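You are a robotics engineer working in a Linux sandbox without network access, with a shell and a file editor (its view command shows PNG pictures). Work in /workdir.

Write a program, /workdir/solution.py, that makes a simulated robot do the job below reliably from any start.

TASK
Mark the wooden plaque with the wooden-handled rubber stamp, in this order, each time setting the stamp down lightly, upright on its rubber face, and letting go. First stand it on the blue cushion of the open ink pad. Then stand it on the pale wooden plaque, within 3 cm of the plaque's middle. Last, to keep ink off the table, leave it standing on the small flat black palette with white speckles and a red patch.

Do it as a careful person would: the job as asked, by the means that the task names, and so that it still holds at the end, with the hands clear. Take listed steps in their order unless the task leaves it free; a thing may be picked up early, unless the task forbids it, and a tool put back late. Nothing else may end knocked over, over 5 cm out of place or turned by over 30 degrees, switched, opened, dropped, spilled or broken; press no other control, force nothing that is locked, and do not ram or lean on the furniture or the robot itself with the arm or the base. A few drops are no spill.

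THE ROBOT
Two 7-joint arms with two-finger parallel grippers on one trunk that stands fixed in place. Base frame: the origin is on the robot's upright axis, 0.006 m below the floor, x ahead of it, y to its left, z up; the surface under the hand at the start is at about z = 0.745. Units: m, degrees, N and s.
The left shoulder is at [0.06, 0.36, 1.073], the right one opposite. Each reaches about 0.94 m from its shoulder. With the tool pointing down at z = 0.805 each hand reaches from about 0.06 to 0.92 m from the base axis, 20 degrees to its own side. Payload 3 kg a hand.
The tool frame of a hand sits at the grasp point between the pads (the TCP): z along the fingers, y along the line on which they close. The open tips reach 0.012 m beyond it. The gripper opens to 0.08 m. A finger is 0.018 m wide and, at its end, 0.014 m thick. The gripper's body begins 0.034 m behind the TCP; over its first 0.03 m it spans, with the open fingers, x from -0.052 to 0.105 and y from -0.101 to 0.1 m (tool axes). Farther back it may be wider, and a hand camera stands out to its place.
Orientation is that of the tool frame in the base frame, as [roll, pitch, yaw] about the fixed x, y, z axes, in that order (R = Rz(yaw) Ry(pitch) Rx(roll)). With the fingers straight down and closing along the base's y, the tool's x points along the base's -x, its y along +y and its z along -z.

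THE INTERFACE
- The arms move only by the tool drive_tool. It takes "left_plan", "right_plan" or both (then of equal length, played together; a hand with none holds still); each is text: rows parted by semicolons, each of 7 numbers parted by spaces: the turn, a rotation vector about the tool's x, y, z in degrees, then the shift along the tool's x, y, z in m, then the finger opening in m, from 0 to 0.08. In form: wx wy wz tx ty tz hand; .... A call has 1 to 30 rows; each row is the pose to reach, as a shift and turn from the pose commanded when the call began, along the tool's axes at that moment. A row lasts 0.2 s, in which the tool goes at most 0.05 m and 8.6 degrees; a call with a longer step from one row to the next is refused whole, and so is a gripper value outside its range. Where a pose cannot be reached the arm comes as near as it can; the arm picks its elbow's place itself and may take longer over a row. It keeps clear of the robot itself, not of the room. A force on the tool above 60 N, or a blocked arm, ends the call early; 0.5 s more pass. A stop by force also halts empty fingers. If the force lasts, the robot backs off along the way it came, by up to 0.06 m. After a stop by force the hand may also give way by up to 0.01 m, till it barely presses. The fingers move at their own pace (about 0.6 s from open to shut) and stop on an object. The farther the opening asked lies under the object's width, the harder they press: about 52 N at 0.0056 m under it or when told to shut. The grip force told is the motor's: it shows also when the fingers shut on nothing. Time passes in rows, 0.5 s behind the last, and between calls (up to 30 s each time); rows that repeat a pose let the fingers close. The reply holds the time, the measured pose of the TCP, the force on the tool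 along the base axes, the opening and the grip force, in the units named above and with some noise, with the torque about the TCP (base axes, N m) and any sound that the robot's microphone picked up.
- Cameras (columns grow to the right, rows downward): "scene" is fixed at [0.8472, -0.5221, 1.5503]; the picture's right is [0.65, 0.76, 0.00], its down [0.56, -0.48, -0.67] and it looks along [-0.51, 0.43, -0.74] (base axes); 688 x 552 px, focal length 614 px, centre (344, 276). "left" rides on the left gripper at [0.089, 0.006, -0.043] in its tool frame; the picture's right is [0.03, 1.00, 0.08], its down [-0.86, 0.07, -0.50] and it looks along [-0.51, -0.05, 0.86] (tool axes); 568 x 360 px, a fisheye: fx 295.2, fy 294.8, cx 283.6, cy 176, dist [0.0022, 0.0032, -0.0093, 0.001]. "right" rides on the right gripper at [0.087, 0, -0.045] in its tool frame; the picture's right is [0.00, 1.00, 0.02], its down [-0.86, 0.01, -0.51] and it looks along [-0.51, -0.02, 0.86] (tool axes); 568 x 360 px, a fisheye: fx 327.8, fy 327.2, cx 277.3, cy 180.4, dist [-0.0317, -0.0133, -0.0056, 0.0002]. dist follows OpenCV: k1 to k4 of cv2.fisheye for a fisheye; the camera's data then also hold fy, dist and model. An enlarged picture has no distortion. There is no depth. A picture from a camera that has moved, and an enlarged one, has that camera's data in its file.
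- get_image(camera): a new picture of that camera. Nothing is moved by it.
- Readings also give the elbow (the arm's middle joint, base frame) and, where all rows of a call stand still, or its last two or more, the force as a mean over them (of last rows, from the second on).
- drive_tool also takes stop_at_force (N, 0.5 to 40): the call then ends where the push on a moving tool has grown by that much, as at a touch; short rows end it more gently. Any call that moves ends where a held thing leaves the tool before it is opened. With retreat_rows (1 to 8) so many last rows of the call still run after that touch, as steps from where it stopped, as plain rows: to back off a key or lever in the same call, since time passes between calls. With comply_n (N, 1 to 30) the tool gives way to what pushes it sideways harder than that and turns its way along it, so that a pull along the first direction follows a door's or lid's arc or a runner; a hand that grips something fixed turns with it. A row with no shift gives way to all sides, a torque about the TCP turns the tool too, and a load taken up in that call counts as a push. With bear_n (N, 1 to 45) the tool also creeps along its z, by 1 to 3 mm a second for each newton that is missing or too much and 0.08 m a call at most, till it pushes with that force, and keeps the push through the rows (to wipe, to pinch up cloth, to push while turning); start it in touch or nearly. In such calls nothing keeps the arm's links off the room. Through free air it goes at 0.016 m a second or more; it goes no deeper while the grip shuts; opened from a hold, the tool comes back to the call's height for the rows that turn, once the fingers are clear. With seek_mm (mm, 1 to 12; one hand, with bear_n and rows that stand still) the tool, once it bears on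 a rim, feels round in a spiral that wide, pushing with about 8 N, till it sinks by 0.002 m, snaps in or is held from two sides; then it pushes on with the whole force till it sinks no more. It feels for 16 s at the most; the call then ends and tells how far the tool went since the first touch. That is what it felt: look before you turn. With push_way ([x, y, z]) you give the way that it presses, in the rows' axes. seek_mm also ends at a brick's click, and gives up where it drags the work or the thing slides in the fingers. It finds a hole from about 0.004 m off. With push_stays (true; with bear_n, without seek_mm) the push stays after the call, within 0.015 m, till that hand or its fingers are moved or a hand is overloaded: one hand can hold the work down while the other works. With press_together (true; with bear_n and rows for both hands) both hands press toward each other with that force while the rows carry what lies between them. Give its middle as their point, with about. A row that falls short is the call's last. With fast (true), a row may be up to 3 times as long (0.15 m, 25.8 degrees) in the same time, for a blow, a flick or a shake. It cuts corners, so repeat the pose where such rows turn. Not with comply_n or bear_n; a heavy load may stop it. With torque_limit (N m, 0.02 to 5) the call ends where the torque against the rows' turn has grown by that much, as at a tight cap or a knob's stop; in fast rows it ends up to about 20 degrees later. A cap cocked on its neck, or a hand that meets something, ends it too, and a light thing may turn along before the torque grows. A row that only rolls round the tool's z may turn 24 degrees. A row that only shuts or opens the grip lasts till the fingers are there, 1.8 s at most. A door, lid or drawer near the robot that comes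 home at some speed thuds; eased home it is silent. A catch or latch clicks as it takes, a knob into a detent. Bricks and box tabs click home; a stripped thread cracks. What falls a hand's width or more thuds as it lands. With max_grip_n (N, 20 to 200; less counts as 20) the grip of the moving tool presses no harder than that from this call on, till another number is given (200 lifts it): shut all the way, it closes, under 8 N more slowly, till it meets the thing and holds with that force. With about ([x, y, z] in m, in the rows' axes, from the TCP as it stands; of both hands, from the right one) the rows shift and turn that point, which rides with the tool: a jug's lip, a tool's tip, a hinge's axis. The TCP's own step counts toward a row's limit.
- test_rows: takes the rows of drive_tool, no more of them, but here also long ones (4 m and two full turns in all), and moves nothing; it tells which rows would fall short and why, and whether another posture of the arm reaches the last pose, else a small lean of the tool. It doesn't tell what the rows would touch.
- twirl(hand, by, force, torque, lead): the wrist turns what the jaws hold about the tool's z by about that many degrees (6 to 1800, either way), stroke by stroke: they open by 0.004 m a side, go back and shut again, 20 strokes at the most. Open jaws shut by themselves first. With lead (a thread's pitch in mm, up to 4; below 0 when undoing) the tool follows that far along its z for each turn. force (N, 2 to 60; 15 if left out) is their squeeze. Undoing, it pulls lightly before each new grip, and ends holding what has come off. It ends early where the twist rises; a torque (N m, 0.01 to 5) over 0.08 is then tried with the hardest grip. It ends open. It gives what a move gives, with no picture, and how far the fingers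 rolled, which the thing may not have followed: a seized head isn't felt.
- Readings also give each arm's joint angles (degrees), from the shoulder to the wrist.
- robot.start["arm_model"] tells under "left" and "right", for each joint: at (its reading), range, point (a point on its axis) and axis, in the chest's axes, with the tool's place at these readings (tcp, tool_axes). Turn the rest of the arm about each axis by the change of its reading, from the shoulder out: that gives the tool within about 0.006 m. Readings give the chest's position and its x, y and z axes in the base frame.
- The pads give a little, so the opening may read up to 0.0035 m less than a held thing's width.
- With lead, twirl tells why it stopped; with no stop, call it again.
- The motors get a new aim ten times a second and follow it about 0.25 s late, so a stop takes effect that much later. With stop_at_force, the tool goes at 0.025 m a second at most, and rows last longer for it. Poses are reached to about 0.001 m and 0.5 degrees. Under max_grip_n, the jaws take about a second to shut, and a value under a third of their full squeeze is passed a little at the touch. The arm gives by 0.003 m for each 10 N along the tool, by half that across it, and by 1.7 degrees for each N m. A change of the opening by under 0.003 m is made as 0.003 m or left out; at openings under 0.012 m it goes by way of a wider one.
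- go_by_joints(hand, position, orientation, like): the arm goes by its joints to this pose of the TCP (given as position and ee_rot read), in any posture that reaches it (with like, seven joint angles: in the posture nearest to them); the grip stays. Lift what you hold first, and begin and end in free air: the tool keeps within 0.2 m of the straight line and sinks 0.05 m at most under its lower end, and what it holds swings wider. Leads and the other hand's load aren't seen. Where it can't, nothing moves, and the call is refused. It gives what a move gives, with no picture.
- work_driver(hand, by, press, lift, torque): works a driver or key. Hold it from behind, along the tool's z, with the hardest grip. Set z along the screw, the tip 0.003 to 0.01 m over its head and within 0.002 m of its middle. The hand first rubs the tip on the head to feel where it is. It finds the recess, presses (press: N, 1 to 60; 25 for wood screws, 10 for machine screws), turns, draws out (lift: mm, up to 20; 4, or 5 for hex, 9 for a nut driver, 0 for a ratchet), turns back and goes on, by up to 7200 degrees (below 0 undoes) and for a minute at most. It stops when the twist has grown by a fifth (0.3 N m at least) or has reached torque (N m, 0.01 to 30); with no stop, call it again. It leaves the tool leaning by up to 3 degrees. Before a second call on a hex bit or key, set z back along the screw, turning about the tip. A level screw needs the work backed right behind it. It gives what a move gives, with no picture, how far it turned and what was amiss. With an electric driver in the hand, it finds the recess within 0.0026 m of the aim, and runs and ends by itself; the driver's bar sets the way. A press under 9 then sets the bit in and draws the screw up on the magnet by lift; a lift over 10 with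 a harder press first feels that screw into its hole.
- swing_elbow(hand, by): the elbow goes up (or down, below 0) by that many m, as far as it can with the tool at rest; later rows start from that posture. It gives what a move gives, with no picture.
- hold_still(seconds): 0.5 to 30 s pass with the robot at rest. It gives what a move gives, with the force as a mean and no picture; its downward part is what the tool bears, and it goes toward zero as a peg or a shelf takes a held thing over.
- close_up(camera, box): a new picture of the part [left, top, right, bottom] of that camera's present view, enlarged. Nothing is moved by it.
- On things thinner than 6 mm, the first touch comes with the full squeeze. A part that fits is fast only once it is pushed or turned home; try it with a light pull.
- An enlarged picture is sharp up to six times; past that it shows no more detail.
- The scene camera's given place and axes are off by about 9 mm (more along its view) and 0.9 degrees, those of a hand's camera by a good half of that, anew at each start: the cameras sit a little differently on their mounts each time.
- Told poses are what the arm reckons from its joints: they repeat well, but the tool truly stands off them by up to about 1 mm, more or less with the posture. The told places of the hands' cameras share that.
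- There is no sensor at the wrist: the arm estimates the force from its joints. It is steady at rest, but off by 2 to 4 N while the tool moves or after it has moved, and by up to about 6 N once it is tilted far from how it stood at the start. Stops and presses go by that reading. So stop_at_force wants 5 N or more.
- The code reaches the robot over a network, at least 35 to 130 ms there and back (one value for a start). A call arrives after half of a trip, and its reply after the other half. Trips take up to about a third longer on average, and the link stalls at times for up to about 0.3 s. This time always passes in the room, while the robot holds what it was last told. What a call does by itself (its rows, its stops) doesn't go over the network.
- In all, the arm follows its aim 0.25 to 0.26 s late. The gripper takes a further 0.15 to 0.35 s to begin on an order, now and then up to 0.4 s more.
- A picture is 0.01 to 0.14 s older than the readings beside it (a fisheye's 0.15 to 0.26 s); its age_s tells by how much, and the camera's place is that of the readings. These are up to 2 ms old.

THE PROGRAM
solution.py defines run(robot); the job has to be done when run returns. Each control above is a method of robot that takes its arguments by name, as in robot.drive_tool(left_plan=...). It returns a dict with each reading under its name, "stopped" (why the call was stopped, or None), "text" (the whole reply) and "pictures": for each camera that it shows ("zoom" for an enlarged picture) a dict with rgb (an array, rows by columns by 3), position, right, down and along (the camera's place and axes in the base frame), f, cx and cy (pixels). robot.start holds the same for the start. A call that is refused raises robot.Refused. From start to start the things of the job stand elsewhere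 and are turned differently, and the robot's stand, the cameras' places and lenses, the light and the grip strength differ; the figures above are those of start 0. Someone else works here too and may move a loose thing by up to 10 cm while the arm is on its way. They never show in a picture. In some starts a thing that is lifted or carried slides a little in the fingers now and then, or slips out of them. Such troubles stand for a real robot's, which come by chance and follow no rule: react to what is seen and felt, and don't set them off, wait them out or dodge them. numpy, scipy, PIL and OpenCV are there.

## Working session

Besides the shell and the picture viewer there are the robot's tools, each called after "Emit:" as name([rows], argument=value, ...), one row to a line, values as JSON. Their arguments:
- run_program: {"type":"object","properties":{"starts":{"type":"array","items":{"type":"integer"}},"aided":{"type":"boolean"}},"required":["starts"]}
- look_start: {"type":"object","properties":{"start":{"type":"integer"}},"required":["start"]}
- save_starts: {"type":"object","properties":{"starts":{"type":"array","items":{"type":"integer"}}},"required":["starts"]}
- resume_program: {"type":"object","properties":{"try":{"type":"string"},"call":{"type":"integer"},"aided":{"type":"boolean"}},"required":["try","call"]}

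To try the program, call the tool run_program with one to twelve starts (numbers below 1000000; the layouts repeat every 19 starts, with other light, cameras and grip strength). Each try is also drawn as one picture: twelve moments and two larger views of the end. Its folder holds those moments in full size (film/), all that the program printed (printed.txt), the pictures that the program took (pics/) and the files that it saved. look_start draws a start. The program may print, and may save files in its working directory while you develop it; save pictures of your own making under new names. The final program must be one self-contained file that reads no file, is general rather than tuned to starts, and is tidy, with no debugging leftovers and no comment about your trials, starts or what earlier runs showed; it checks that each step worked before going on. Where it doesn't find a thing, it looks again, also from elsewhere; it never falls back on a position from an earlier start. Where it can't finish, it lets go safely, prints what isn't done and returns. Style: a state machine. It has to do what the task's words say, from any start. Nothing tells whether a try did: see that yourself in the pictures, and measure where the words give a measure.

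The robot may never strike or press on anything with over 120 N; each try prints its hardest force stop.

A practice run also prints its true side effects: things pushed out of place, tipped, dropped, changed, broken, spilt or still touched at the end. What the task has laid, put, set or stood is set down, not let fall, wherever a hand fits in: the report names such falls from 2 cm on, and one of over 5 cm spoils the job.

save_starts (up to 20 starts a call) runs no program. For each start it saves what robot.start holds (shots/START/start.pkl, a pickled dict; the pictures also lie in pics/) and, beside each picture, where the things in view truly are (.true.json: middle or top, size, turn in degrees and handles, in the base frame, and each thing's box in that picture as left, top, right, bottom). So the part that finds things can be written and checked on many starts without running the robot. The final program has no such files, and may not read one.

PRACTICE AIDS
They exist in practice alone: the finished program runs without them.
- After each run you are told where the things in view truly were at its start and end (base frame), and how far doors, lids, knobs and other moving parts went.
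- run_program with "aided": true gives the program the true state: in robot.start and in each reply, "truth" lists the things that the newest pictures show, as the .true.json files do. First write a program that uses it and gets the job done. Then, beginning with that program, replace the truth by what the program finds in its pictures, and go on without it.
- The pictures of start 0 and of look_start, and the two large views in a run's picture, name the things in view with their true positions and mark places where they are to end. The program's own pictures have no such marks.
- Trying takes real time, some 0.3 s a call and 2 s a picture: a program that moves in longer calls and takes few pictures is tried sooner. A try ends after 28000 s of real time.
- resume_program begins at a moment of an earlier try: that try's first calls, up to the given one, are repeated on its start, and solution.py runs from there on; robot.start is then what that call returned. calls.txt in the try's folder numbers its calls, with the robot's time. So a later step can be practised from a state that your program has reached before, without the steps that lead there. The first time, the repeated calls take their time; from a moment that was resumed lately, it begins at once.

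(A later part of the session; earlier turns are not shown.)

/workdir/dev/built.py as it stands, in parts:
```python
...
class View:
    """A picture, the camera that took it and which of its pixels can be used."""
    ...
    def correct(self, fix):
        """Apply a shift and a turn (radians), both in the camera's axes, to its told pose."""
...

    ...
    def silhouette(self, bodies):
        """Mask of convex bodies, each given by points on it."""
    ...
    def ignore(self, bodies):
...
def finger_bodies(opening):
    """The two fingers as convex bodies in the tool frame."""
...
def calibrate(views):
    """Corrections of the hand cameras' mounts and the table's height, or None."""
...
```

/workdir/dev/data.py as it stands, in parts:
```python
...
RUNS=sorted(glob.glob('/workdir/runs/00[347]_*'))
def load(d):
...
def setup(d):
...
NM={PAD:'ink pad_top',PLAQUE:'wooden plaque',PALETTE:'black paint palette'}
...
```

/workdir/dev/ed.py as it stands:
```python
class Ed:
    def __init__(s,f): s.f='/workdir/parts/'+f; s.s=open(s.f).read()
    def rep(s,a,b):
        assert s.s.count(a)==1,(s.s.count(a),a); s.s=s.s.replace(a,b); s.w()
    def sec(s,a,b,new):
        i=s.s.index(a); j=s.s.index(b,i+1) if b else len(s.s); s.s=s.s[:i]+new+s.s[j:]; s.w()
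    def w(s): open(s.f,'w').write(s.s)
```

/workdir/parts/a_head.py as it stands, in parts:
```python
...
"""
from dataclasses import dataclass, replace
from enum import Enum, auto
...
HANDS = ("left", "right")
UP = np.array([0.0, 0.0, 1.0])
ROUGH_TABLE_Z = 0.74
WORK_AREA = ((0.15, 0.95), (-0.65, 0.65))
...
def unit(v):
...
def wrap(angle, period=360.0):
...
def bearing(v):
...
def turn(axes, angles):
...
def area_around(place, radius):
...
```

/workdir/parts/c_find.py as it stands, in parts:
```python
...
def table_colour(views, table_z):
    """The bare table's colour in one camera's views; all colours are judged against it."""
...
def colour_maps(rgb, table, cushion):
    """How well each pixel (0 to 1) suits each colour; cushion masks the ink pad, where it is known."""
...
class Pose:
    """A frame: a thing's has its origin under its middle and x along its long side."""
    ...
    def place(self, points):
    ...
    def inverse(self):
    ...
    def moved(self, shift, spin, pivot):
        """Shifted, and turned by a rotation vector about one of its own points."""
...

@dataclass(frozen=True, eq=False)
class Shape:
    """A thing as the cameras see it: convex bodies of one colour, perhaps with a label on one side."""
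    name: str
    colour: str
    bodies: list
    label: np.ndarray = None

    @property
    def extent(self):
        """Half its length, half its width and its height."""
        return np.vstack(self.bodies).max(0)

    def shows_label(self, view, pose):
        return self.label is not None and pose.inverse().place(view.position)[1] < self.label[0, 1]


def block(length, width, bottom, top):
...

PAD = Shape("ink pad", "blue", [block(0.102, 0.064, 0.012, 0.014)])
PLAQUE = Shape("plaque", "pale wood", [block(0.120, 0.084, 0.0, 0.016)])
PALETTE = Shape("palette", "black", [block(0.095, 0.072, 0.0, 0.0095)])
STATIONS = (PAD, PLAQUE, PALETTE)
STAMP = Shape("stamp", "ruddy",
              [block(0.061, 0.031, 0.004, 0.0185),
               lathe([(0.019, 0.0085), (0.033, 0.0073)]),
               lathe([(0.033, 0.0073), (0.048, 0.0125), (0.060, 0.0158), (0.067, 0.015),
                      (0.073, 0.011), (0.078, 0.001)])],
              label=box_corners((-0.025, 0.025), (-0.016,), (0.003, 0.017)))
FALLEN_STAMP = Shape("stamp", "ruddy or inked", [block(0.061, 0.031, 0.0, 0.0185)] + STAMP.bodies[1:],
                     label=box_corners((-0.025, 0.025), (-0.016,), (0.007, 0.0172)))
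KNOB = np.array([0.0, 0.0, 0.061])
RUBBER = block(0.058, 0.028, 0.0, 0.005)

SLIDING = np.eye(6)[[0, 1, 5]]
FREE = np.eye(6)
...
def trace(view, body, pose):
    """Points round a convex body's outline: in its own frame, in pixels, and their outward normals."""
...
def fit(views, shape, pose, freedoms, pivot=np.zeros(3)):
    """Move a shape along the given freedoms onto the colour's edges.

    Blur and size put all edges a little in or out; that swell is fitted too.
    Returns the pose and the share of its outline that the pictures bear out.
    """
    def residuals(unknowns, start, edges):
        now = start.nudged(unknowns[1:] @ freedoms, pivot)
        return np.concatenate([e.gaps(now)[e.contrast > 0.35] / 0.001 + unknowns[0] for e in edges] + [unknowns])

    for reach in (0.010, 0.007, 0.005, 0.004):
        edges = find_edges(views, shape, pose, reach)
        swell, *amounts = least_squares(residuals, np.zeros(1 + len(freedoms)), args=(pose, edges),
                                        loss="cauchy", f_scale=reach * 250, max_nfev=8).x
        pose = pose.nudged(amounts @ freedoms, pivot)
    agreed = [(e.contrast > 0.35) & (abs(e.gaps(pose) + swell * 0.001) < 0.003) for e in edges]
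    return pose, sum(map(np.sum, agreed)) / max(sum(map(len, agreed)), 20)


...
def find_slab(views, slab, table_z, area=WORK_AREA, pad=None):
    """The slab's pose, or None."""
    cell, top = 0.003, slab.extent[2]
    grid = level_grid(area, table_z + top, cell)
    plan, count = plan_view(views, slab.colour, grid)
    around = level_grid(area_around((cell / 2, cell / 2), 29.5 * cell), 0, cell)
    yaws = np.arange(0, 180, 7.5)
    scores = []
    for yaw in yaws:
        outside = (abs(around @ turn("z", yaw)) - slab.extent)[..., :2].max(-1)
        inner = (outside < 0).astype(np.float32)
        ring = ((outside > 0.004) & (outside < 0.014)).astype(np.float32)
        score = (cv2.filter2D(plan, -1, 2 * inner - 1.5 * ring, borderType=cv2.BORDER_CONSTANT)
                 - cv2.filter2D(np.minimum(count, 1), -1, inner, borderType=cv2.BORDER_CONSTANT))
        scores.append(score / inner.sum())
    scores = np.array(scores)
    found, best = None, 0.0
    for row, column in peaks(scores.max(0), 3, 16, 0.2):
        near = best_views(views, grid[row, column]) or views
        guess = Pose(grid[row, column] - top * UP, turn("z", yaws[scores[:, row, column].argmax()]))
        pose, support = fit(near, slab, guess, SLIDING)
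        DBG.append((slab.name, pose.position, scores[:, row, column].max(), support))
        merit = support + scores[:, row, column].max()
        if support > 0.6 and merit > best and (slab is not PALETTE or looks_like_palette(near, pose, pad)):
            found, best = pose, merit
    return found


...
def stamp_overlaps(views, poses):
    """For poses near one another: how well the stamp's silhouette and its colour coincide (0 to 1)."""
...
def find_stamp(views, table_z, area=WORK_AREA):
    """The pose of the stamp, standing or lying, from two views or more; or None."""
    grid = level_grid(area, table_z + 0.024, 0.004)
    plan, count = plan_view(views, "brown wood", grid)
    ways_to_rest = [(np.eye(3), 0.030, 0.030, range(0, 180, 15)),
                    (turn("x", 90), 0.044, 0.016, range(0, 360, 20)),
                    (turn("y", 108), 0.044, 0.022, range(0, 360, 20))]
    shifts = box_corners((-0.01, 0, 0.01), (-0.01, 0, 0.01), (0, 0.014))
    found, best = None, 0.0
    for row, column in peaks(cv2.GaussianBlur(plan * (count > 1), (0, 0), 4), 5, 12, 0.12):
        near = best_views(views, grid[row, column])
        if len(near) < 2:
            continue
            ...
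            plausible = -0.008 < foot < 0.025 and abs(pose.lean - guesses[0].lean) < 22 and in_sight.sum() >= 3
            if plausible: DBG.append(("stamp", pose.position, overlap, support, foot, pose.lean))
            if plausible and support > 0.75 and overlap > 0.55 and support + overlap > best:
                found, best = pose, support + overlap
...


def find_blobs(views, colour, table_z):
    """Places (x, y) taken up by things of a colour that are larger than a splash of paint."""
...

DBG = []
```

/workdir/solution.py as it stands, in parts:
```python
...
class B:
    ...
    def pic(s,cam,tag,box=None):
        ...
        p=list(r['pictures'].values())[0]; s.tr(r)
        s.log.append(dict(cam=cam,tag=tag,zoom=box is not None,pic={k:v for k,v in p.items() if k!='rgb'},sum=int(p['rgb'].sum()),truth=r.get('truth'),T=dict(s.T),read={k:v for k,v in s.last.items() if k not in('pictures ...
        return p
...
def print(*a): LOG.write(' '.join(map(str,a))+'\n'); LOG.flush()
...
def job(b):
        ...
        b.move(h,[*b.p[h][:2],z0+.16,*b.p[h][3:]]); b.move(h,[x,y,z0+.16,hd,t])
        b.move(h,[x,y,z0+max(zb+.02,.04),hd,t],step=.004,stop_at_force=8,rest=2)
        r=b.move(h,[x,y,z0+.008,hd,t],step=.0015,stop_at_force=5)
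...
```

View /workdir/dev/v.png

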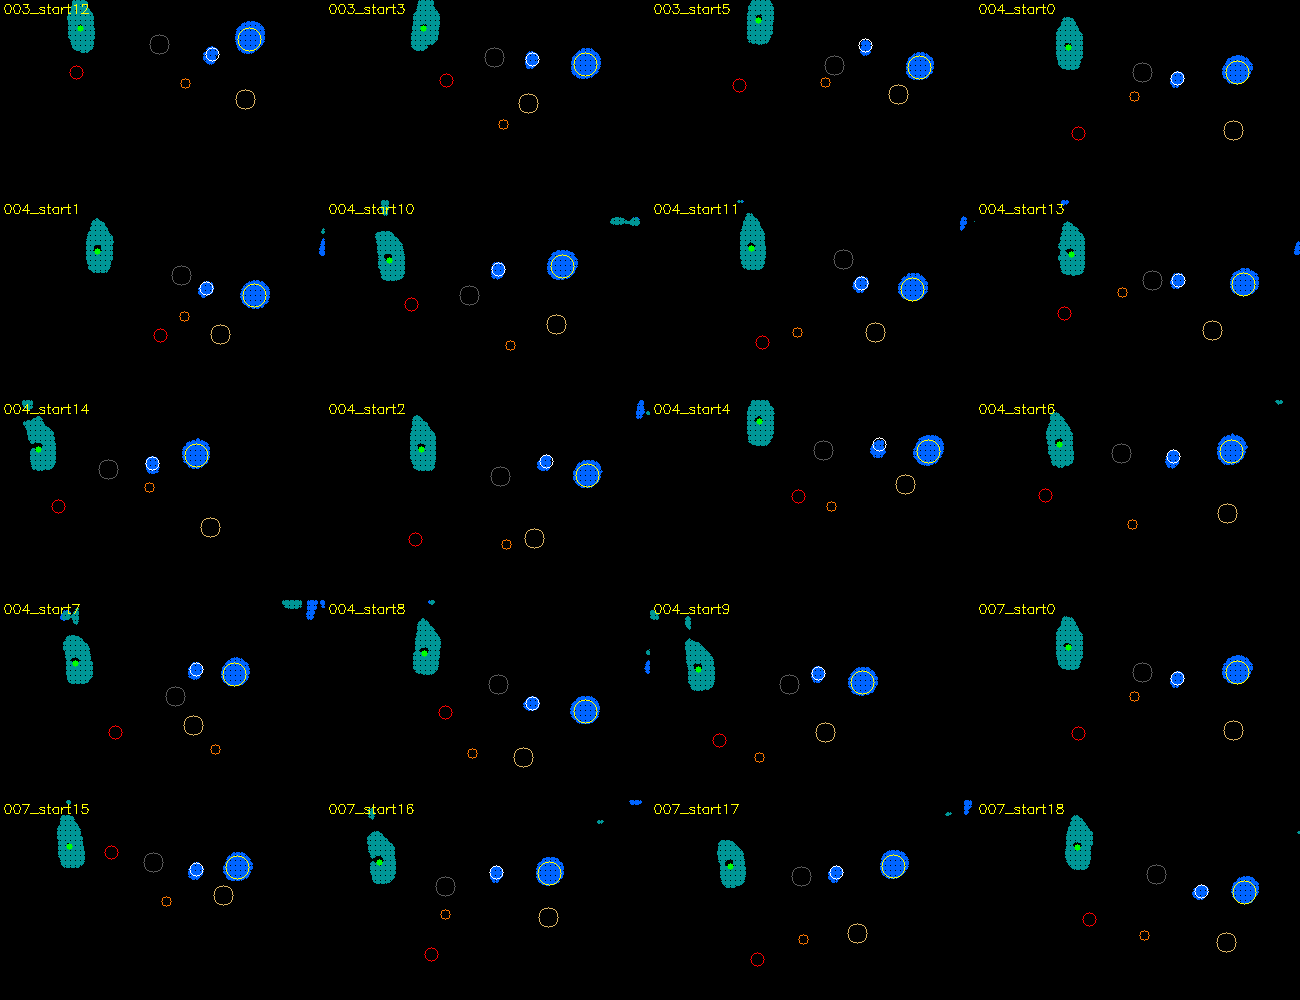

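```bash
cd /workdir && python - <<'E'
import pickle,numpy as np
for i in range(0,19):
    s=pickle.load(open(f'/workdir/shots/{i}/start.pkl','rb')); print(i,s['left_position'],s['left_ee_rot'][2],s['right_position'],s['right_ee_rot'][2],end=' | ')
print(list(s.keys()))
E
cat > parts/d_arm.py <<'E'
# ---------------------------------------------------------------- arms
#
# An aim is a pose of a hand whose fingers close along a level line: x, y, z, heading and tilt.
# The camera trails the heading; a positive tilt points the fingers ahead along it.

PARKED = {"left": (0.36, 0.37, 1.12, 0, 0), "right": (0.33, -0.50, 1.08, -27, 0)}
SURVEY = np.array([(0.46, 0.22, 0.99, -50, 0), (0.42, 0.10, 1.00, 0, 10),
                   (0.55, 0.06, 1.00, -5, -22), (0.48, -0.02, 0.97, 40, 0)])
SURVEY_SHIFTS = np.array([(0, 0, 0, 0, 0), (-0.05, 0.15, 0.07, 10, 0), (0.09, -0.04, 0.08, -10, 0)])
OPEN, SHUT = 0.08, 0.0
GRIP_FORCE = 40
KNOB_WIDTHS = (0.018, 0.037)
WRIST_SETBACK, WRIST_OFFSET, ARM_LENGTH = 0.207, 0.088, 0.719


def make_aim(position, heading, tilt):
    return np.array([*position, heading, tilt], float)


def raised(aim, height):
    return aim + (0, 0, height, 0, 0)


def tool_axes(aims):
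    return turn("ZY", aims[..., 3:] * (1, -1)) * (-1, 1, -1)


def tool_pose(aim):
    return Pose(aim[:3], tool_axes(aim))


def subdivide(aims, step, turn_step):
    """The way through the aims in steps no longer than given, without the first aim."""
    path = []
    for start, end in zip(aims, aims[1:]):
        change = end - start
        count = max(1, np.linalg.norm(change[:3]) / step, np.linalg.norm(change[3:]) / turn_step)
        path += list(np.linspace(start, end, int(np.ceil(count)) + 1)[1:])
    return path


class Outcome(Enum):
    ARRIVED = auto()
    TOUCHED = auto()
    DROPPED = auto()
    BLOCKED = auto()


class Arm:
    def __init__(self, robot, name):
        model = robot.start["arm_model"][name]
        self.robot = robot
        self.name = name
        self.side = 1 if name == "left" else -1
        self.shoulder = np.add(robot.start["chest position"], model["point"][0])
        self.rest_joints = list(model["at"])
        self.parked = False
        self.asked_opening = OPEN
        self.read(robot.start, 0)

    def read(self, reply, rough_heading):
        self.opening = reply[f"{self.name}_opening"]
        self.grip_force = reply[f"{self.name}_grip_force"]
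        self.pose = Pose(np.array(reply[f"{self.name}_position"]), turn("xyz", reply[f"{self.name}_ee_rot"]))
        heading, pitch, _ = Rotation.from_matrix(self.pose.axes * (-1, 1, -1)).as_euler("ZYX", degrees=True)
        self.aim = make_aim(self.pose.position, rough_heading + wrap(heading - rough_heading), -pitch)

    @property
    def holds_knob(self):
        return self.asked_opening == SHUT and KNOB_WIDTHS[0] < self.opening < KNOB_WIDTHS[1]

    def outward(self, place):
        """The heading that points away from the shoulder."""
        return bearing((place - self.shoulder).T)

    def rows(self, path):
        rows, previous = [], np.zeros(3)
        for aim in path:
            change = self.pose.inverse() @ tool_pose(aim)
            spin = Rotation.from_matrix(change.axes).as_rotvec(degrees=True)
            previous = min((spin, spin - 360 * unit(spin)), key=lambda way: np.linalg.norm(way - previous))
            rows.append(" ".join(f"{value:.5f}" for value in (*previous, *change.position, self.asked_opening)))
        return {f"{self.name}_plan": "; ".join(rows)}

    def can_follow(self, aims):
        try:
            reply = self.robot.test_rows(**self.rows(subdivide([self.aim, *aims], 0.3, 45)))
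        except self.robot.Refused:
            return False
        return "fall short" not in reply["text"]

    def move(self, aims, step=0.035, touch=None):
        """Go through the aims and come to rest; with touch (N), stop where something is met."""
        path = subdivide([self.aim, *aims], step, 7) + [aims[-1]] * 2
        guard = {} if touch is None else {"stop_at_force": touch}
        for first in range(0, len(path), 30):
            part = path[first:first + 30]
            reply = self.robot.drive_tool(**self.rows(part), **guard)
            self.read(reply, part[len(part) // 2][3])
            stopped = reply["stopped"] or ""
            if "left the tool" in stopped:
                return Outcome.DROPPED
            if "as much as was asked" in stopped:
                return Outcome.TOUCHED
            if stopped or np.linalg.norm(self.aim[:3] - part[-1][:3]) > 0.008 or max(abs(self.aim - part[-1])) > 3:
                return Outcome.BLOCKED
        return Outcome.ARRIVED

    def rise_to(self, z):
        if self.aim[2] < z - 0.005:
            self.move([raised(self.aim, z - self.aim[2])], step=0.02)

    def grip(self, opening):
        """Open or shut the fingers with the hand at rest, and wait until they have stopped."""
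        self.asked_opening = opening
        plan = {f"{self.name}_plan": "; ".join([f"0 0 0 0 0 0 {opening}"] * 2)}
        for _ in range(3):
            self.read(self.robot.drive_tool(**plan, max_grip_n=GRIP_FORCE), self.aim[3])
            if self.grip_force > 10 if opening == SHUT else abs(self.opening - opening) < 0.005:
                return

    def park(self, reset_posture=False):
        """Withdraw from the table; by the joints where the straight way fails or a fresh posture is wanted."""
        goal = np.array(PARKED[self.name], float)
        back_and_up = make_aim((max(self.aim[0] - 0.1, goal[0]), self.aim[1], goal[2] - 0.04), *self.aim[3:])
        if not self.parked:
            self.parked = self.move([(back_and_up * 2 + goal) / 3, goal]) is Outcome.ARRIVED
        if reset_posture or not self.parked:
            orientation = Rotation.from_matrix(tool_axes(goal)).as_euler("xyz", degrees=True)
            with suppress(self.robot.Refused):
                self.read(self.robot.go_by_joints(hand=self.name, position=goal[:3].tolist(),
                                                  orientation=orientation.tolist(), like=self.rest_joints), goal[3])
                self.parked = True


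E
cat > parts/e_plan.py <<'E'
# ---------------------------------------------------------------- planning

HOVER = 0.11            # over a grasp, to look at the stamp
GRASP_DEPTH = 0.012     # past the knob's middle, so that the knob rests on the pads
FINGERTIP_ROOM = 0.018
CARRY_HEIGHT = 0.045    # of the rubber over the table: a slip is then only a short fall
HAND_CORNERS = np.array([(0, 0.09, -0.04), (0, -0.09, -0.04), (0.1, 0, -0.04), (-0.05, 0, -0.045),
                         (0.06, 0, -0.2), (-0.06, 0, -0.2), (0, 0.06, -0.2), (0, -0.06, -0.2), (0, 0, -0.28)])


def margin_on(station, offsets, yaws):
    """Room between the rubber and the station's edge, for the stamp's offsets and yaws on it."""
    corners = offsets[..., None, :] + RUBBER @ np.swapaxes(turn("z", np.asarray(yaws)[..., None]), -1, -2)
    return (station.room - abs(corners[..., :2])).min(axis=(-1, -2))


class Planner:
    """Chooses how to take the stamp, how to set it down and the way between."""

    def __init__(self, views, table_z):
        self.table_z = table_z
        self.low_things = KDTree(find_blobs(views, "vivid", table_z))
        self.tall_things = KDTree(find_blobs(views, "teal", table_z))

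    def strain(self, arm, aims):
        """A cost for each aim: a twisted wrist, a stretched arm or a hand close to other things."""
        axes = tool_axes(aims)
        to_shoulder = arm.shoulder - (aims[:, :3] - WRIST_SETBACK * axes[..., 2])
        x, y, z = np.einsum("ni,nij->jn", to_shoulder, axes)
        slack = ARM_LENGTH - np.hypot(np.hypot(x, y) - WRIST_OFFSET, z)
        twist = arm.side * (aims[:, 3] - arm.outward(aims[:, :3]))
        corners = aims[:, None, :3] + HAND_CORNERS @ np.swapaxes(axes, 1, 2)
        gaps = np.minimum(self.tall_things.query(corners[..., :2])[0],
                          self.low_things.query(corners[..., :2])[0] + (corners[..., 2] > self.table_z + 0.055))
        wrist_ahead = np.maximum(-axes[:, 0, 2], 0)
        cost = ((twist / 70) ** 2 + 60 * np.maximum(0.03 - slack, 0)
                + 150 * np.maximum(0.04 - gaps.min(1), 0) + 5 * wrist_ahead)
        return np.where((slack > 0.005) & (-195 < twist) & (twist < 115), cost, np.inf)

    def grasp_aim(self, stamp, heading, tilt):
        aim = make_aim(stamp.place(KNOB), heading, tilt)
        if stamp.lean < STANDING_LEAN:
            aim[:3] += GRASP_DEPTH * tool_axes(aim)[:, 2]
        return raised(aim, max(0, self.table_z + FINGERTIP_ROOM - aim[2]))

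    def grasps(self, arm, stamp):
        """Costs and aims for taking the stamp by its knob.

        A standing stamp is safest in an upright hand, so that is tilted only to gain reach.
        A fallen one is taken with the hand leaning over its knob, and stood up by leaning the other way.
        """
        if stamp.lean < STANDING_LEAN:
            ways = [(tilt / 2, arm.outward(stamp.position) + twist, tilt)
                    for twist in range(-100, 101, 10) for tilt in range(0, 37, 3)]
        else:
            to_knob = bearing(stamp.axes[:, 2])
            ways = [(0, to_knob + about + laps, tilt * min(stamp.lean / 90, 1)) for laps in (-720, -360, 0, 360)
                    for about, tilt in ((180, 25), (0, -50), (0, -40))]
        aims = np.array([self.grasp_aim(stamp, heading, tilt) for _, heading, tilt in ways])
        costs = np.array(ways)[:, 0] + self.strain(arm, aims)
        return [(cost, aim) for cost, aim in zip(costs, aims) if np.isfinite(cost)]

    def landings(self, arm, held, station, place, heading):
        """Costs and aims, best first, that stand the held stamp on a station, coming from a heading."""
        tilt = np.clip(bearing(-held.axes[[2, 0], 2]), -74, 52)
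        level = tool_pose(make_aim((0, 0, 0), 0, tilt)) @ held
        outward = arm.outward(place.position)
        aligned = outward + wrap(place.yaw - level.yaw - outward, 180)
        skews, pulls = (grid.ravel() for grid in np.meshgrid(np.arange(-180, 181, 6), (0, 0.008, 0.016)))
        shifts = -pulls[:, None] * turn("z", outward)[:, 0]
        margins = margin_on(station, shifts @ place.axes, skews)
        headings = aligned + skews
        positions = place.place(station.extent * UP) + shifts - turn("z", headings[:, None]) @ level.position
        aims = np.column_stack([positions, headings, np.full(len(headings), tilt)])
        costs = (self.strain(arm, aims) + (wrap(skews, 180) / 45) ** 2 + ((headings - heading) / 150) ** 2
                 + 100 * pulls + np.where(margins > 0.004, 400 * np.maximum(0.014 - margins, 0), np.inf))
        return [(costs[i], aims[i]) for i in np.argsort(costs) if np.isfinite(costs[i])]

    def transfers(self, arms, stamp, station, place):
        """Arms, grasps and landings that take the stamp to a station, best first and unlike each other."""
        options = []
        for arm in arms:
            for grasp_cost, grasp in self.grasps(arm, stamp):
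                held = tool_pose(grasp).inverse() @ stamp
                options += [(grasp_cost + cost, arm, grasp, landing)
                            for cost, landing in self.landings(arm, held, station, place, grasp[3])]
        offered = set()
        for _, arm, grasp, landing in sorted(options, key=lambda option: option[0]):
            kind = (arm.name, grasp[3] // 50, grasp[4], landing[3] // 30)
            if kind not in offered:
                offered.add(kind)
                yield arm, grasp, landing

    def route(self, start, end):
        """Aims that lift the held stamp and carry it low to above the end, round things in the way."""
        middle = (start + end) / 2
        inward = unit(np.cross(end[:3] - start[:3], UP))
        inward *= -np.sign(inward[0])
        way, height = [start, middle, end], CARRY_HEIGHT + 0.015
        for detour in np.arange(0, 0.17, 0.02):
            bent = [start, middle + make_aim(detour * inward, 0, 0), end]
            if self.low_things.query(np.array(subdivide(bent, 0.01, 360))[:, :2])[0].min() > 0.045:
                way, height = bent, CARRY_HEIGHT
                break
        z = self.table_z + height + KNOB[2] - GRASP_DEPTH * (abs(end[4] - start[4]) < STANDING_LEAN)
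        return [raised(aim, z - aim[2]) for aim in way]


E
cat > parts/f_job.py <<'E'
# ---------------------------------------------------------------- the job

MOST_TRANSFERS = 14


class Unfinished(Exception):
    """The job cannot be carried on."""


class State(Enum):
    SURVEY = auto()
    PLAN = auto()
    APPROACH = auto()
    GRASP = auto()
    CARRY = auto()
    LINE_UP = auto()
    SET_DOWN = auto()
    CHECK = auto()
    PUT_BACK = auto()
    SEEK_STAMP = auto()
    DONE = auto()


class Job:
    """The state machine: each state is a method that checks its step and returns the next state."""

    def __init__(self, robot):
        self.robot = robot
        self.arms = [Arm(robot, name) for name in HANDS]
        self.arm = self.arms[0]
        self.camera_fixes = {}
        self.table_colours = {}
        self.table_z = ROUGH_TABLE_Z
        self.planner = None
        self.places = {}
        self.stations_done = 0
        self.transfers = 0
        self.misses = 0
        self.hover_view = None
        self.grasp_aim = None
        self.landing = None
        self.held = None

    @property
    def station(self):
        return STATIONS[self.stations_done]

    def run(self):
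        state = State.SURVEY
        try:
            while state is not State.DONE:
                state = getattr(self, state.name.lower())()
        except (Unfinished, self.robot.Refused) as reason:
            missing = ", then the ".join(station.name for station in STATIONS[self.stations_done:])
            print(f"Not done: standing the stamp on the {missing} ({reason}).")
        with suppress(self.robot.Refused):
            if self.arm.holds_knob:
                self.return_stamp()
            self.let_go()
            self.arm.park()

    # ---- states

    def survey(self):
        views = []
        for shift in SURVEY_SHIFTS:
            views += self.sweep(shift)
            calibration = calibrate(views)
            if calibration is not None:
                break
        else:
            raise Unfinished("the table top cannot be made out")
        self.camera_fixes, self.table_z = calibration
        for name in HANDS:
            self.table_colours[name] = table_colour([view for view in views if view.camera == name], self.table_z)
        for shape in (*STATIONS, STAMP):
            if not self.spot(shape, views):
                self.seek(shape)
        self.planner = Planner(self.prepared(views), self.table_z)
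        return State.PLAN

    def plan(self):
        self.transfers += 1
        if self.transfers > MOST_TRANSFERS:
            raise Unfinished("too many attempts have failed")
        if self.choose_transfer():
            return State.APPROACH
        for arm in self.arms:
            arm.park(reset_posture=True)
        if self.choose_transfer():
            return State.APPROACH
        if self.stations_done > 0 and not self.stands_on(STATIONS[self.stations_done - 1]):
            self.stations_done -= 1
            return State.PLAN
        raise Unfinished(f"no arm can take the stamp to the {self.station.name}")

    def approach(self):
        self.use(self.arm)
        if self.arm.move([raised(self.grasp_aim, HOVER)]) is not Outcome.ARRIVED:
            self.arm.park(reset_posture=True)
            return State.PLAN
        self.hover_view = self.look()
        return State.GRASP if self.track_stamp([self.hover_view], 0.02) else State.SEEK_STAMP

    def grasp(self):
        aim = self.planner.grasp_aim(self.places[STAMP], *self.grasp_aim[3:])
        if self.places[STAMP].lean > STANDING_LEAN:
            self.arm.grip(0.055)
        self.arm.move([raised(aim, 0.06), aim], step=0.005, touch=10)
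        arrived = np.linalg.norm(self.arm.aim[:3] - aim[:3]) < 0.007
        if not arrived or not self.track_stamp([self.hover_view, self.look()], 0.006):
            return State.SEEK_STAMP
        self.arm.grip(SHUT)
        if not self.arm.holds_knob:
            return State.SEEK_STAMP
        self.grasp_aim = self.arm.aim
        held = self.arm.pose.inverse() @ self.places[STAMP]
        self.held = Pose(held.position - held.place(KNOB) * (0, 1, 0), held.axes)
        self.misses = 0
        return State.CARRY

    def carry(self):
        outcome = self.arm.move(self.planner.route(self.arm.aim, self.landing), step=0.025)
        if not self.arm.holds_knob:
            return State.SEEK_STAMP
        return State.LINE_UP if outcome is Outcome.ARRIVED else State.PUT_BACK

    def line_up(self):
        """See where the station is now and how the stamp sits in the fingers."""
        view = self.look()
        self.track_held(view)
        if not self.spot_past_stamp(view):
            return State.PUT_BACK
        options = self.planner.landings(self.arm, self.held, self.station, self.places[self.station], self.arm.aim[3])
        options.sort(key=lambda option: option[0] + abs(option[1][3] - self.arm.aim[3]) / 15)
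        for _, landing in options[:30]:
            if self.arm.can_follow([*self.planner.route(self.arm.aim, landing), landing, raised(landing, HOVER)]):
                self.landing = landing
                if np.linalg.norm(landing[:2] - self.arm.aim[:2]) < 0.025:
                    return State.SET_DOWN
                return self.try_again(State.CARRY)
        return State.PUT_BACK

    def set_down(self):
        outcome = self.lower_to(self.landing, overtravel=0.008 + 0.002 * self.misses)
        if not self.arm.holds_knob:
            return State.SEEK_STAMP
        if outcome is not Outcome.TOUCHED:
            return self.try_again(State.CARRY)
        self.places[STAMP] = standing(self.arm.pose @ self.held, self.table_z + self.station.extent[2])
        self.let_go()
        return State.CHECK

    def check(self):
        view = self.look()
        if self.track_stamp([view], 0.015):
            view.ignore([self.places[STAMP].place(body) for body in FALLEN_STAMP.bodies])
            self.spot(self.station, [view], near=self.places[self.station].position)
        else:
            self.seek(STAMP, near=self.places[STAMP].position)
        if self.stands_on(self.station):
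            print(f"The stamp stands on the {self.station.name}.")
            self.stations_done += 1
        return State.DONE if self.stations_done == len(STATIONS) else State.PLAN

    def put_back(self):
        """The station is out of sight or reach: free the hand and look for it anew."""
        self.return_stamp()
        self.let_go()
        left_at = self.arm.pose.position
        self.seek(self.station, near=self.places[self.station].position)
        self.seek(STAMP, near=left_at)
        return State.PLAN

    def seek_stamp(self):
        """The stamp has slipped out, or is not where it was seen."""
        self.let_go()
        self.seek(STAMP, near=self.arm.pose.position)
        return State.PLAN

    # ---- moving

    def use(self, arm):
        """Work with this arm, with the other one out of its way."""
        for other in self.arms:
            if other is not arm:
                other.park()
        self.arm, arm.parked = arm, False

    def try_again(self, state):
        self.misses += 1
        return state if self.misses <= 5 else State.PUT_BACK

    def choose_transfer(self):
        options = self.planner.transfers(self.arms, self.places[STAMP], self.station, self.places[self.station])
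        for arm, grasp, landing in islice(options, 60):
            if arm is not self.arm:
                self.arm.park()
            way = [raised(grasp, HOVER), grasp, *self.planner.route(grasp, landing), landing, raised(landing, HOVER)]
            if arm.can_follow(way):
                self.arm, self.grasp_aim, self.landing = arm, grasp, landing
                return True
        return False

    def lower_to(self, aim, overtravel):
        """Lower the held stamp, the last part slowly, until it touches."""
        if self.arm.move([raised(aim, max(self.arm.aim[2] - aim[2], 0.025))], step=0.01) is not Outcome.ARRIVED:
            return Outcome.BLOCKED
        self.arm.move([raised(aim, 0.007)], step=0.002, touch=7)
        return self.feel_down_to(aim[2] - overtravel) if self.arm.holds_knob else Outcome.DROPPED

    def feel_down_to(self, z):
        drop = self.arm.aim[2] - z
        return self.arm.move([raised(self.arm.aim, -drop)], step=max(0.0006, drop / 27), touch=5)

    def return_stamp(self):
        """Lower the held stamp to where it was taken from, or else to what is under it."""
        self.arm.move(self.planner.route(self.arm.aim, self.grasp_aim), step=0.025)
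        if self.arm.holds_knob and self.lower_to(self.grasp_aim, overtravel=0.008) is Outcome.BLOCKED:
            self.feel_down_to(self.table_z + 2 * FINGERTIP_ROOM)

    def let_go(self):
        if self.arm.asked_opening == SHUT:
            self.arm.grip(0.06)
        self.arm.rise_to(self.table_z + KNOB[2] + HOVER)
        if self.arm.asked_opening != OPEN:
            self.arm.grip(OPEN)

    # ---- looking

    def look(self):
        view = View(self.arm.name, self.robot.get_image(camera=self.arm.name)["pictures"][self.arm.name])
        view.correct(self.camera_fixes.get(view.camera, np.zeros(6)))
        view.ignore([self.arm.pose.place(body) for body in finger_bodies(self.arm.opening)])
        return view

    def prepared(self, views):
        cushion = [self.places[PAD].place(PAD.bodies[0] * (1.05, 1.1, 1))] if PAD in self.places else []
        for view in views:
            view.colours = colour_maps(view.rgb, self.table_colours[view.camera], view.silhouette(cushion))
        return views

    def sweep(self, shift):
        """Views of the whole table from both hands."""
        views = []
        for arm in self.arms:
            arm.park()
            self.use(arm)
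            for aim in (SURVEY + shift) * (1, arm.side, 1, arm.side, 1):
                arm.move([aim])
                views.append(self.look())
            arm.park()
            views.append(self.look())
        return views

    def circle(self, place):
        """Views of one place from three sides."""
        self.use(min(self.arms, key=lambda arm: np.linalg.norm(place - arm.shoulder) - 0.15 * (arm is self.arm)))
        away = place[:2] - self.arm.shoulder[:2]
        over = self.arm.shoulder[:2] + unit(away) * np.clip(np.linalg.norm(away), 0.35, 0.76)
        views = []
        for twist in (0, -50, 50):
            self.arm.move([make_aim((*over, self.table_z + 0.2), bearing(away) + twist, 0)])
            views.append(self.look())
        return views

    def spot(self, shape, views, near=None):
        """Note where the views show a thing; tells whether they do."""
        area = WORK_AREA if near is None else area_around(near, 0.21)
        if shape is STAMP:
            pose = find_stamp(self.prepared(views), self.table_z, area)
        else:
            pose = find_slab(self.prepared(views), shape, self.table_z, area, self.places.get(PAD))
        if pose is not None:
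            self.places[shape] = self.settled(pose) if shape is STAMP else pose
        return pose is not None

    def seek(self, shape, near=None):
        """Look for a thing round a place, then over the whole table from other viewpoints."""
        if near is not None and self.spot(shape, self.circle(near), near):
            return
        if not any(self.spot(shape, self.sweep(shift)) for shift in SURVEY_SHIFTS[::-1]):
            raise Unfinished(f"the {shape.name} cannot be found")

    def spot_past_stamp(self, view):
        """Find the station under the held stamp, turning the hand to see behind it if need be."""
        above, views = self.arm.aim, []
        for twist in (0, -45, 45):
            if twist:
                self.arm.move([above + (0, 0, 0.003, twist, 0)])
                view = self.look()
            view.ignore([(self.arm.pose @ self.held).place(body) for body in FALLEN_STAMP.bodies])
            views.append(view)
            if self.spot(self.station, views, near=self.places[self.station].position):
                return True
        return False

    def track_stamp(self, views, tolerance):
        """Refine the place of the resting stamp; tells whether the last view shows it where expected."""
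        expected = self.places[STAMP]
        pose, support, _ = fit_stamp(self.prepared(views), [expected], SLIDING)
        seen = support > 0.65 and stamp_overlaps(views[-1:], [pose])[0] > 0.48
        if seen and np.linalg.norm(pose.place(KNOB) - expected.place(KNOB)) < tolerance:
            self.places[STAMP] = pose
            return True
        return False

    def track_held(self, view):
        """Follow a slide of the stamp in the fingers. Its twist shows well, a swing only when large."""
        expected = self.arm.pose @ self.held
        across, closing, along = *self.arm.pose.axes.T[:2], expected.axes[:, 2]
        still, widest = np.zeros(3), 32 + abs(self.arm.aim[4] - self.grasp_aim[4])
        guesses = [expected.moved(still, np.radians(swing * closing + twist * along), KNOB)
                   for swing in np.arange(-widest, widest + 1, 4) for twist in (-16, -8, 0, 8, 16)]
        freedoms = np.block([[still, 0.3 * across], [still, closing], [still, along], [0.2 * along, still]])
        pose, support, overlap = fit_stamp(self.prepared([view]), guesses, freedoms)
        if support < 0.6 or overlap < 0.5:
            return
        if np.linalg.norm(pose.position[:2] - expected.position[:2]) < 0.012:
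            pose = expected.moved(still, np.radians(wrap(pose.yaw - expected.yaw, 180)) * along, KNOB)
        self.held = self.arm.pose.inverse() @ pose

    def margin(self, station, stamp):
        on_it = self.places[station].inverse() @ stamp
        return margin_on(station, on_it.position, on_it.yaw)

    def settled(self, stamp):
        """A stamp seen nearly upright stands exactly so, on the table or on a station."""
        tops = [station.extent[2] for station in STATIONS if self.margin(station, stamp) > -0.015]
        support = self.table_z + max(tops, default=0)
        return standing(stamp, support) if stamp.lean < 8 and abs(stamp.position[2] - support) < 0.008 else stamp

    def stands_on(self, station):
        stamp = self.places[STAMP]
        off_middle = np.linalg.norm(stamp.position[:2] - self.places[station].position[:2])
        return stamp.lean < 8 and off_middle < 0.025 and self.margin(station, stamp) > -0.002


def run(robot):
    Job(robot).run()
E
cd dev && python - <<'E'
from ed import *
e=Ed('a_head.py')
e.sec('from dataclasses','HANDS =','''from contextlib import suppress
from dataclasses import dataclass
from enum import Enum, auto
from itertools import islice

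import cv2
import numpy as np
from scipy.optimize import least_squares
from scipy.spatial import KDTree
from scipy.spatial.transform import Rotation

''')
e=Ed('c_find.py')
e.rep('''    label: np.ndarray = None
''','''    label: np.ndarray = None
    room: tuple = None  # half the length and half the width of the face that the stamp may stand on
''')
e.rep('0.012, 0.014)])','0.012, 0.014)], room=(0.048, 0.029))')
e.rep('0.0, 0.016)])','0.0, 0.016)], room=(0.060, 0.042))')
e.rep('0.0, 0.0095)])','0.0, 0.0095)], room=(0.048, 0.037))')
e.rep('RUBBER = block(0.058, 0.028, 0.0, 0.005)\n','RUBBER = block(0.058, 0.028, 0.0, 0.005)\nSTANDING_LEAN = 20\n')
e.rep('''@dataclass(frozen=True, eq=False)
class Shape''','''def standing(pose, z):
    return Pose(np.append(pose.position[:2], z), turn("z", pose.yaw))


@dataclass(frozen=True, eq=False)
class Shape''')
e.rep('''        DBG.append((slab.name, pose.position, scores[:, row, column].max(), support))\n''','''        DBG.append((slab.name, pose.position, scores[:, row, column].max(), support))  #DEV\n''')
e.rep('foot, pose.lean))\n','foot, pose.lean))  #DEV\n')
e.rep('DBG = []\n','DBG = []  #DEV\n')
E
cat > /workdir/dev/trace.py <<'E'

# ======== dev tracing
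import pickle, time, traceback
np.set_printoptions(suppress=True, linewidth=200, precision=3)
LOG=open('log.txt','w'); PICS=[]; TRUTH={}
def log(*a): LOG.write(' '.join(map(str,a))+'\n'); LOG.flush()
def _tr(r):
    for t in r.get('truth') or []: TRUTH[t['name']+('_top' if 'top' in t else '')]=t
def _p(p): return None if p is None else '%s yaw %.0f lean %.0f'%(p.position.round(3),p.yaw,p.lean)
def _wrap(cls,name,after):
    f=getattr(cls,name)
    def g(self,*a,**k):
        DBG.clear() if name=='spot' else 0
        r=f(self,*a,**k); after(self,r,*a,**k); return r
    setattr(cls,name,g)
for _s in State:
    if _s is not State.DONE: _wrap(Job,_s.name.lower(),lambda s,r,_s=_s:log('STATE',_s.name,'->',r.name,s.arm.name,'t',LAST.get('clock'),*(['grasp',s.grasp_aim,'land',s.landing] if _s is State.PLAN else ['land',s.landing] if _s is State.LINE_UP else ['op',s.arm.opening] if _s is State.GRASP else ['z',round(s.table_z,4)] if _s is State.SURVEY else [])))
_wrap(Arm,'move',lambda s,r,aims,**k:log('  move',s.name,r.name,aims[-1],'err',((s.aim-aims[-1])*[1e3,1e3,1e3,1,1]).round(1),'op',s.opening,'F',LAST[s.name+'_force'],k,'q',LAST[s.name+'_joint angles'],[l for l in LAST['text'].split('\n') if not l.startswith(('left_','right_','chest','clock')) and 'joints allow' not in l and 'as was asked' not in l] or ''))
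_wrap(Job,'spot',lambda s,r,shape,views,near=None:log('  SPOT',shape.name,r,len(views),_p(s.places.get(shape)),' '.join('%.2f/%.2f'%x[2:4] for x in sorted(DBG,key=lambda x:-x[2]-x[3])[:3])))
_wrap(Job,'track_stamp',lambda s,r,views,tol:log('  TRACK',r,_p(FIT[0]),'%.2f/%.2f'%(stamp_overlaps(views[-1:],[FIT[0]])[0],FIT[1])))
_wrap(Job,'track_held',lambda s,r,v:log('  HELD',_p(FIT[0]),'%.2f/%.2f'%(FIT[2],FIT[1]),'used',_p(s.arm.pose@s.held)))
_wrap(Job,'stands_on',lambda s,r,st:log('  STANDS',st.name,r,'off %.1f margin %.1f'%(1e3*np.linalg.norm(s.places[STAMP].position[:2]-s.places[st].position[:2]),1e3*s.margin(st,s.places[STAMP]))))
_wrap(Job,'look',lambda s,v:(PICS.append(dict(cam=v.camera,pic={k:x for k,x in v.picture.items() if k!='rgb'},sum=int(v.picture['rgb'].sum()),T=dict(TRUTH),tool=(s.arm.pose.position,s.arm.pose.axes),op=s.arm.opening)),log('  pic',len(PICS)-1,*([TRUTH['rubber stamp'][k] for k in('centre','yaw','tilt')] if 'rubber stamp' in TRUTH else []))))
FIT=[None,0,0]; _fs=fit_stamp; LAST={}
def fit_stamp(*a): FIT[:]=_fs(*a); return tuple(FIT)
class Proxy:
    def __init__(s,r): s.r=r; s.start=r.start; s.Refused=r.Refused
    def __getattr__(s,n):
        def f(**k):
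            try: r=getattr(s.r,n)(**k)
            except s.Refused as e: log('  REFUSED',n,e); raise
            _tr(r)
            if 'left_position' in r: LAST.update(r)
            if n=='test_rows' and 'short' in r['text']: log('  test',r['text'][:130])
            if n=='go_by_joints': log('  BYJOINTS',k['hand'],r[k['hand']+'_joint angles'],r['stopped'])
            return r
        return f
def prepare(job): pass
def run(robot):
    job=Job(Proxy(robot))
    try: prepare(job); job.run()
    except Exception: log(traceback.format_exc()); raise
    finally:
        log('END done',job.stations_done,'transfers',job.transfers,'t',LAST.get('clock'))
        pickle.dump(dict(pics=PICS,fix=job.camera_fixes,z=job.table_z,tc=job.table_colours),open('log.pkl','wb'))
E
cat > /workdir/dev/build.sh <<'E'
cd /workdir
if [ "$1" = final ]; then cat parts/*.py | grep -v '#DEV' > solution.py; else cat parts/*.py dev/trace.py "$@" > solution.py; fi
python -m py_compile solution.py && rm -rf __pycache__; wc -l solution.py
E
mv /workdir/dev/trace.py /workdir/dev/tracing.txt; sed -i 's#dev/trace.py#dev/tracing.txt#' build.sh; sh build.sh
cat > t_plan.py <<'E'
from data import *
import time
class R: start=pickle.load(open('/workdir/shots/0/start.pkl','rb'))
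arms=[Arm(R,h) for h in HANDS]; seen=set()
for d in RUNS:
    n=int(d.split('start')[1])%19
    if n in seen: continue
    seen.add(n)
    L,z=setup(d); E=[e for e in L if e['tag'] in('calib','park')]; vs=[e['v'] for e in E]; T=E[-1]['T']; P=Planner(vs,z); t=T['rubber stamp']
    st=Pose(np.array([*t['centre'][:2],z]),turn('z',t['yaw'])); o=[]; t0=time.time()
    for s in STATIONS:
        t=T[NM[s]]; pl=Pose(np.array([*t.get('top',t.get('centre'))[:2],z]),turn('z',t['yaw']+(90 if s is PALETTE else 0)))
        a,g,l=next(P.transfers(arms,st,s,pl)); st=tool_pose(l)@tool_pose(g).inverse()@st; rel=pl.inverse()@st; r=P.route(g,l)
        o.append('%s tw%4.0f %4.0f t%2.0f off%3.0f sk%3.0f m%3.0f det%3.0f h%.0f|'%(a.name[0],g[3]-a.outward(g[:3]),l[3]-a.outward(l[:3]),g[4],np.hypot(*rel.position[:2])*1e3,wrap(rel.yaw,180),1e3*margin_on(s,rel.position,rel.yaw),1e3*np.linalg.norm((r[1]-(g+l)/2)[:2]),(r[0][2]-z)*1e3-49))
    print('%2d'%n,*o,'%.1f'%(time.time()-t0))
E
python t_plan.py
```

```text
0 [0.6503, 0.2405, 0.9673] -179.8 [0.4925, -0.1942, 0.9653] -179.9 | 1 [0.481, 0.063, 1.0152] -180.0 [0.5135, -0.4138, 1.0524] -180.0 | 2 [0.564, 0.1968, 0.9497] 179.9 [0.5245, -0.2455, 1.0453] -180.0 | 3 [0.5566, 0.2456, 1.0097] 180.0 [0.4904, -0.1914, 0.9565] 179.9 | 4 [0.5788, 0.1711, 1.0208] 179.9 [0.5431, -0.3935, 1.0125] 180.0 | 5 [0.6675, 0.196, 0.9982] -180.0 [0.4878, -0.2272, 1.0406] 180.0 | 6 [0.5512, 0.2617, 1.0186] -180.0 [0.5842, -0.166, 1.0458] 180.0 | 7 [0.6684, 0.1366, 1.0398] 179.9 [0.4573, -0.2658, 0.9412] 179.9 | 8 [0.606, 0.2205, 0.9374] -180.0 [0.5638, -0.2148, 0.9415] -180.0 | 9 [0.4929, 0.4273, 1.0253] 180.0 [0.6312, -0.0107, 1.0393] -180.0 | 10 [0.5053, 0.194, 1.0094] 179.9 [0.6179, -0.3256, 1.029] 180.0 | 11 [0.6208, 0.255, 0.9697] 179.9 [0.5189, -0.2443, 0.9568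] -180.0 | 12 [0.635, 0.2708, 0.9447] 179.9 [0.5781, -0.3287, 1.0006] 179.9 | 13 [0.612, 0.2869, 1.0382] 180.0 [0.5439, -0.2324, 0.9546] 179.9 | 14 [0.5304, 0.3801, 1.0142] 180.0 [0.6125, -0.1225, 1.0257] 180.0 | 15 [0.5539, 0.2684, 0.9642] 180.0 [0.5, -0.2711, 1.051] -180.0 | 16 [0.4619, 0.278, 0.9487] 180.0 [0.5004, -0.1739, 0.9855] -180.0 | 17 [0.5471, 0.2638, 1.0195] 179.9 [0.633, -0.2742, 0.9577] 179.9 | 18 [0.578, 0.2142, 0.9964] 180.0 [0.5349, -0.3748, 0.9756] -180.0 | ['stopped', 'text', 'clock', 'left_position', 'left_ee_rot', 'left_force', 'left_ft_torque', 'left_opening', 'left_grip_force', 'left_joint angles', 'left_elbow', 'right_position', 'right_ee_rot', 'right_force', 'right_ft_torque', 'right_opening', 'right_grip_force', 'right_joint angles', 'right_elbow', 'chest position', 'chest axes', 'pictures', 'arm_model']
1194 solution.py
12 l tw   0  -37 t 0 off  0 sk  0 m 15 det  0 h45| l tw -30   13 t12 off 16 sk-12 m 15 det  0 h45| r tw -30   14 t 3 off  0 sk-18 m 15 det  0 h45| 1.8
 3 l tw -10    8 t 0 off  0 sk  0 m 15 det  0 h45| l tw  20  -13 t 0 off  0 sk 12 m 22 det  0 h45| r tw  10  -19 t 0 off  0 sk  6 m 18 det  0 h45| 2.7
 5 l tw  10  -15 t 0 off  0 sk -0 m 15 det  0 h45| r tw  -0   16 t21 off  0 sk -6 m 25 det  0 h45| r tw  10   -3 t 0 off  0 sk  0 m 19 det  0 h45| 1.9
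 0 l tw  40  -39 t 0 off  0 sk  0 m 15 det  0 h45| r tw  20  -25 t 0 off  0 sk 18 m 20 det  0 h45| r tw  10  -12 t 0 off  0 sk  6 m 18 det 60 h45| 2.3
 1 l tw   0    6 t 0 off  0 sk  0 m 15 det  0 h45| l tw -40   31 t 0 off  0 sk-18 m 20 det  0 h45| r tw  10   -5 t 0 off  0 sk  6 m 18 det 40 h45| 2.7
10 l tw -40   36 t 0 off  0 sk  0 m 15 det  0 h45| l tw  10  -14 t 0 off  0 sk 12 m 22 det  0 h45| r tw  20  -13 t 0 off  0 sk  6 m 18 det  0 h45| 2.4
11 r tw  10  -19 t 0 off  0 sk  0 m 15 det  0 h45| l tw -10   11 t 0 off  0 sk  0 m 28 det  0 h45| r tw  20  -11 t 0 off  0 sk  6 m 18 det 80 h45| 2.8
13 l tw -20   13 t 0 off  0 sk  0 m 15 det  0 h45| l tw -30   22 t 0 off  0 sk-12 m 22 det  0 h45| r tw  10   -8 t 0 off  0 sk  0 m 19 det 40 h45| 2.5
14 l tw  10  -17 t 0 off  0 sk  0 m 15 det  0 h45| l tw -20   11 t 0 off  0 sk -6 m 25 det  0 h45| l tw  10   -3 t 0 off  0 sk -0 m 19 det  0 h45| 2.1
 2 r tw  40  -46 t 0 off  0 sk  0 m 15 det  0 h45| l tw  20  -20 t 0 off  0 sk 12 m 22 det  0 h45| r tw  20  -16 t 0 off  0 sk 12 m 17 det  0 h45| 2.6
 4 l tw -10    4 t 0 off  0 sk  0 m 15 det  0 h45| r tw -10    5 t 0 off  0 sk  0 m 28 det  0 h45| r tw -10    7 t 0 off  0 sk -6 m 18 det  0 h45| 2.3
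 6 l tw -30   26 t 0 off  0 sk  0 m 15 det  0 h45| l tw  40  -15 t 9 off 16 sk -0 m 16 det  0 h45| r tw -20   22 t 0 off  0 sk-12 m 17 det  0 h45| 1.7
 7 r tw  10   -5 t 0 off  0 sk  0 m 15 det  0 h45| r tw -10   15 t 0 off  0 sk -6 m 25 det  0 h45| l tw -20   24 t 0 off  0 sk-12 m 17 det  0 h45| 2.9
 8 r tw  30  -22 t 0 off  0 sk  0 m 15 det  0 h45| l tw -10    0 t 0 off  0 sk -0 m 28 det  0 h45| l tw -20   29 t 0 off  0 sk-18 m 15 det  0 h45| 2.9
 9 l tw  20  -20 t 0 off  0 sk -0 m 15 det  0 h45| l tw  10   -3 t 0 off  0 sk  6 m 25 det  0 h45| l tw -30   21 t 0 off  0 sk-18 m 15 det  0 h45| 2.5
15 l tw -10  -15 t 0 off  0 sk  0 m 15 det  0 h45| l tw -20  -17 t 0 off  0 sk 12 m 22 det 60 h45| r tw -20   16 t 0 off  0 sk-12 m 17 det 60 h45| 2.1
16 r tw   0   -2 t 0 off  0 sk  0 m 15 det  0 h45| r tw  20  -19 t 0 off  0 sk 12 m 22 det  0 h45| r tw   0   -4 t 0 off  0 sk  0 m 19 det  0 h45| 2.5
17 l tw  10  -15 t 0 off  0 sk -0 m 15 det  0 h45| r tw  20  -15 t 0 off  0 sk 12 m 22 det  0 h45| r tw  20  -19 t 0 off  0 sk 12 m 17 det  0 h45| 2.6
18 l tw -20   29 t 0 off  0 sk  0 m 15 det  0 h45| r tw -10   14 t 0 off  0 sk -6 m 25 det  0 h45| r tw  30  -34 t 0 off  0 sk 18 m 15 det 20 h45| 2.6/workdir/dev/t_plan.py:14: DeprecationWarning: Conversion of an array with ndim > 0 to a scalar is deprecated, and will error in future. Ensure you extract a single element from your array before performing this operation. (Deprecated NumPy 1.25.)
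  o.append('%s tw%4.0f %4.0f t%2.0f off%3.0f sk%3.0f m%3.0f det%3.0f h%.0f|'%(a.name[0],g[3]-a.outward(g[:3]),l[3]-a.outward(l[:3]),g[4],np.hypot(*rel.position[:2])*1e3,wrap(rel.yaw,180),1e3*margin_on(s,rel.position,rel.yaw),1e3*np.linalg.norm((r[1]-(g+l)/2)[:2]),(r[0][2]-z)*1e3-49))
```

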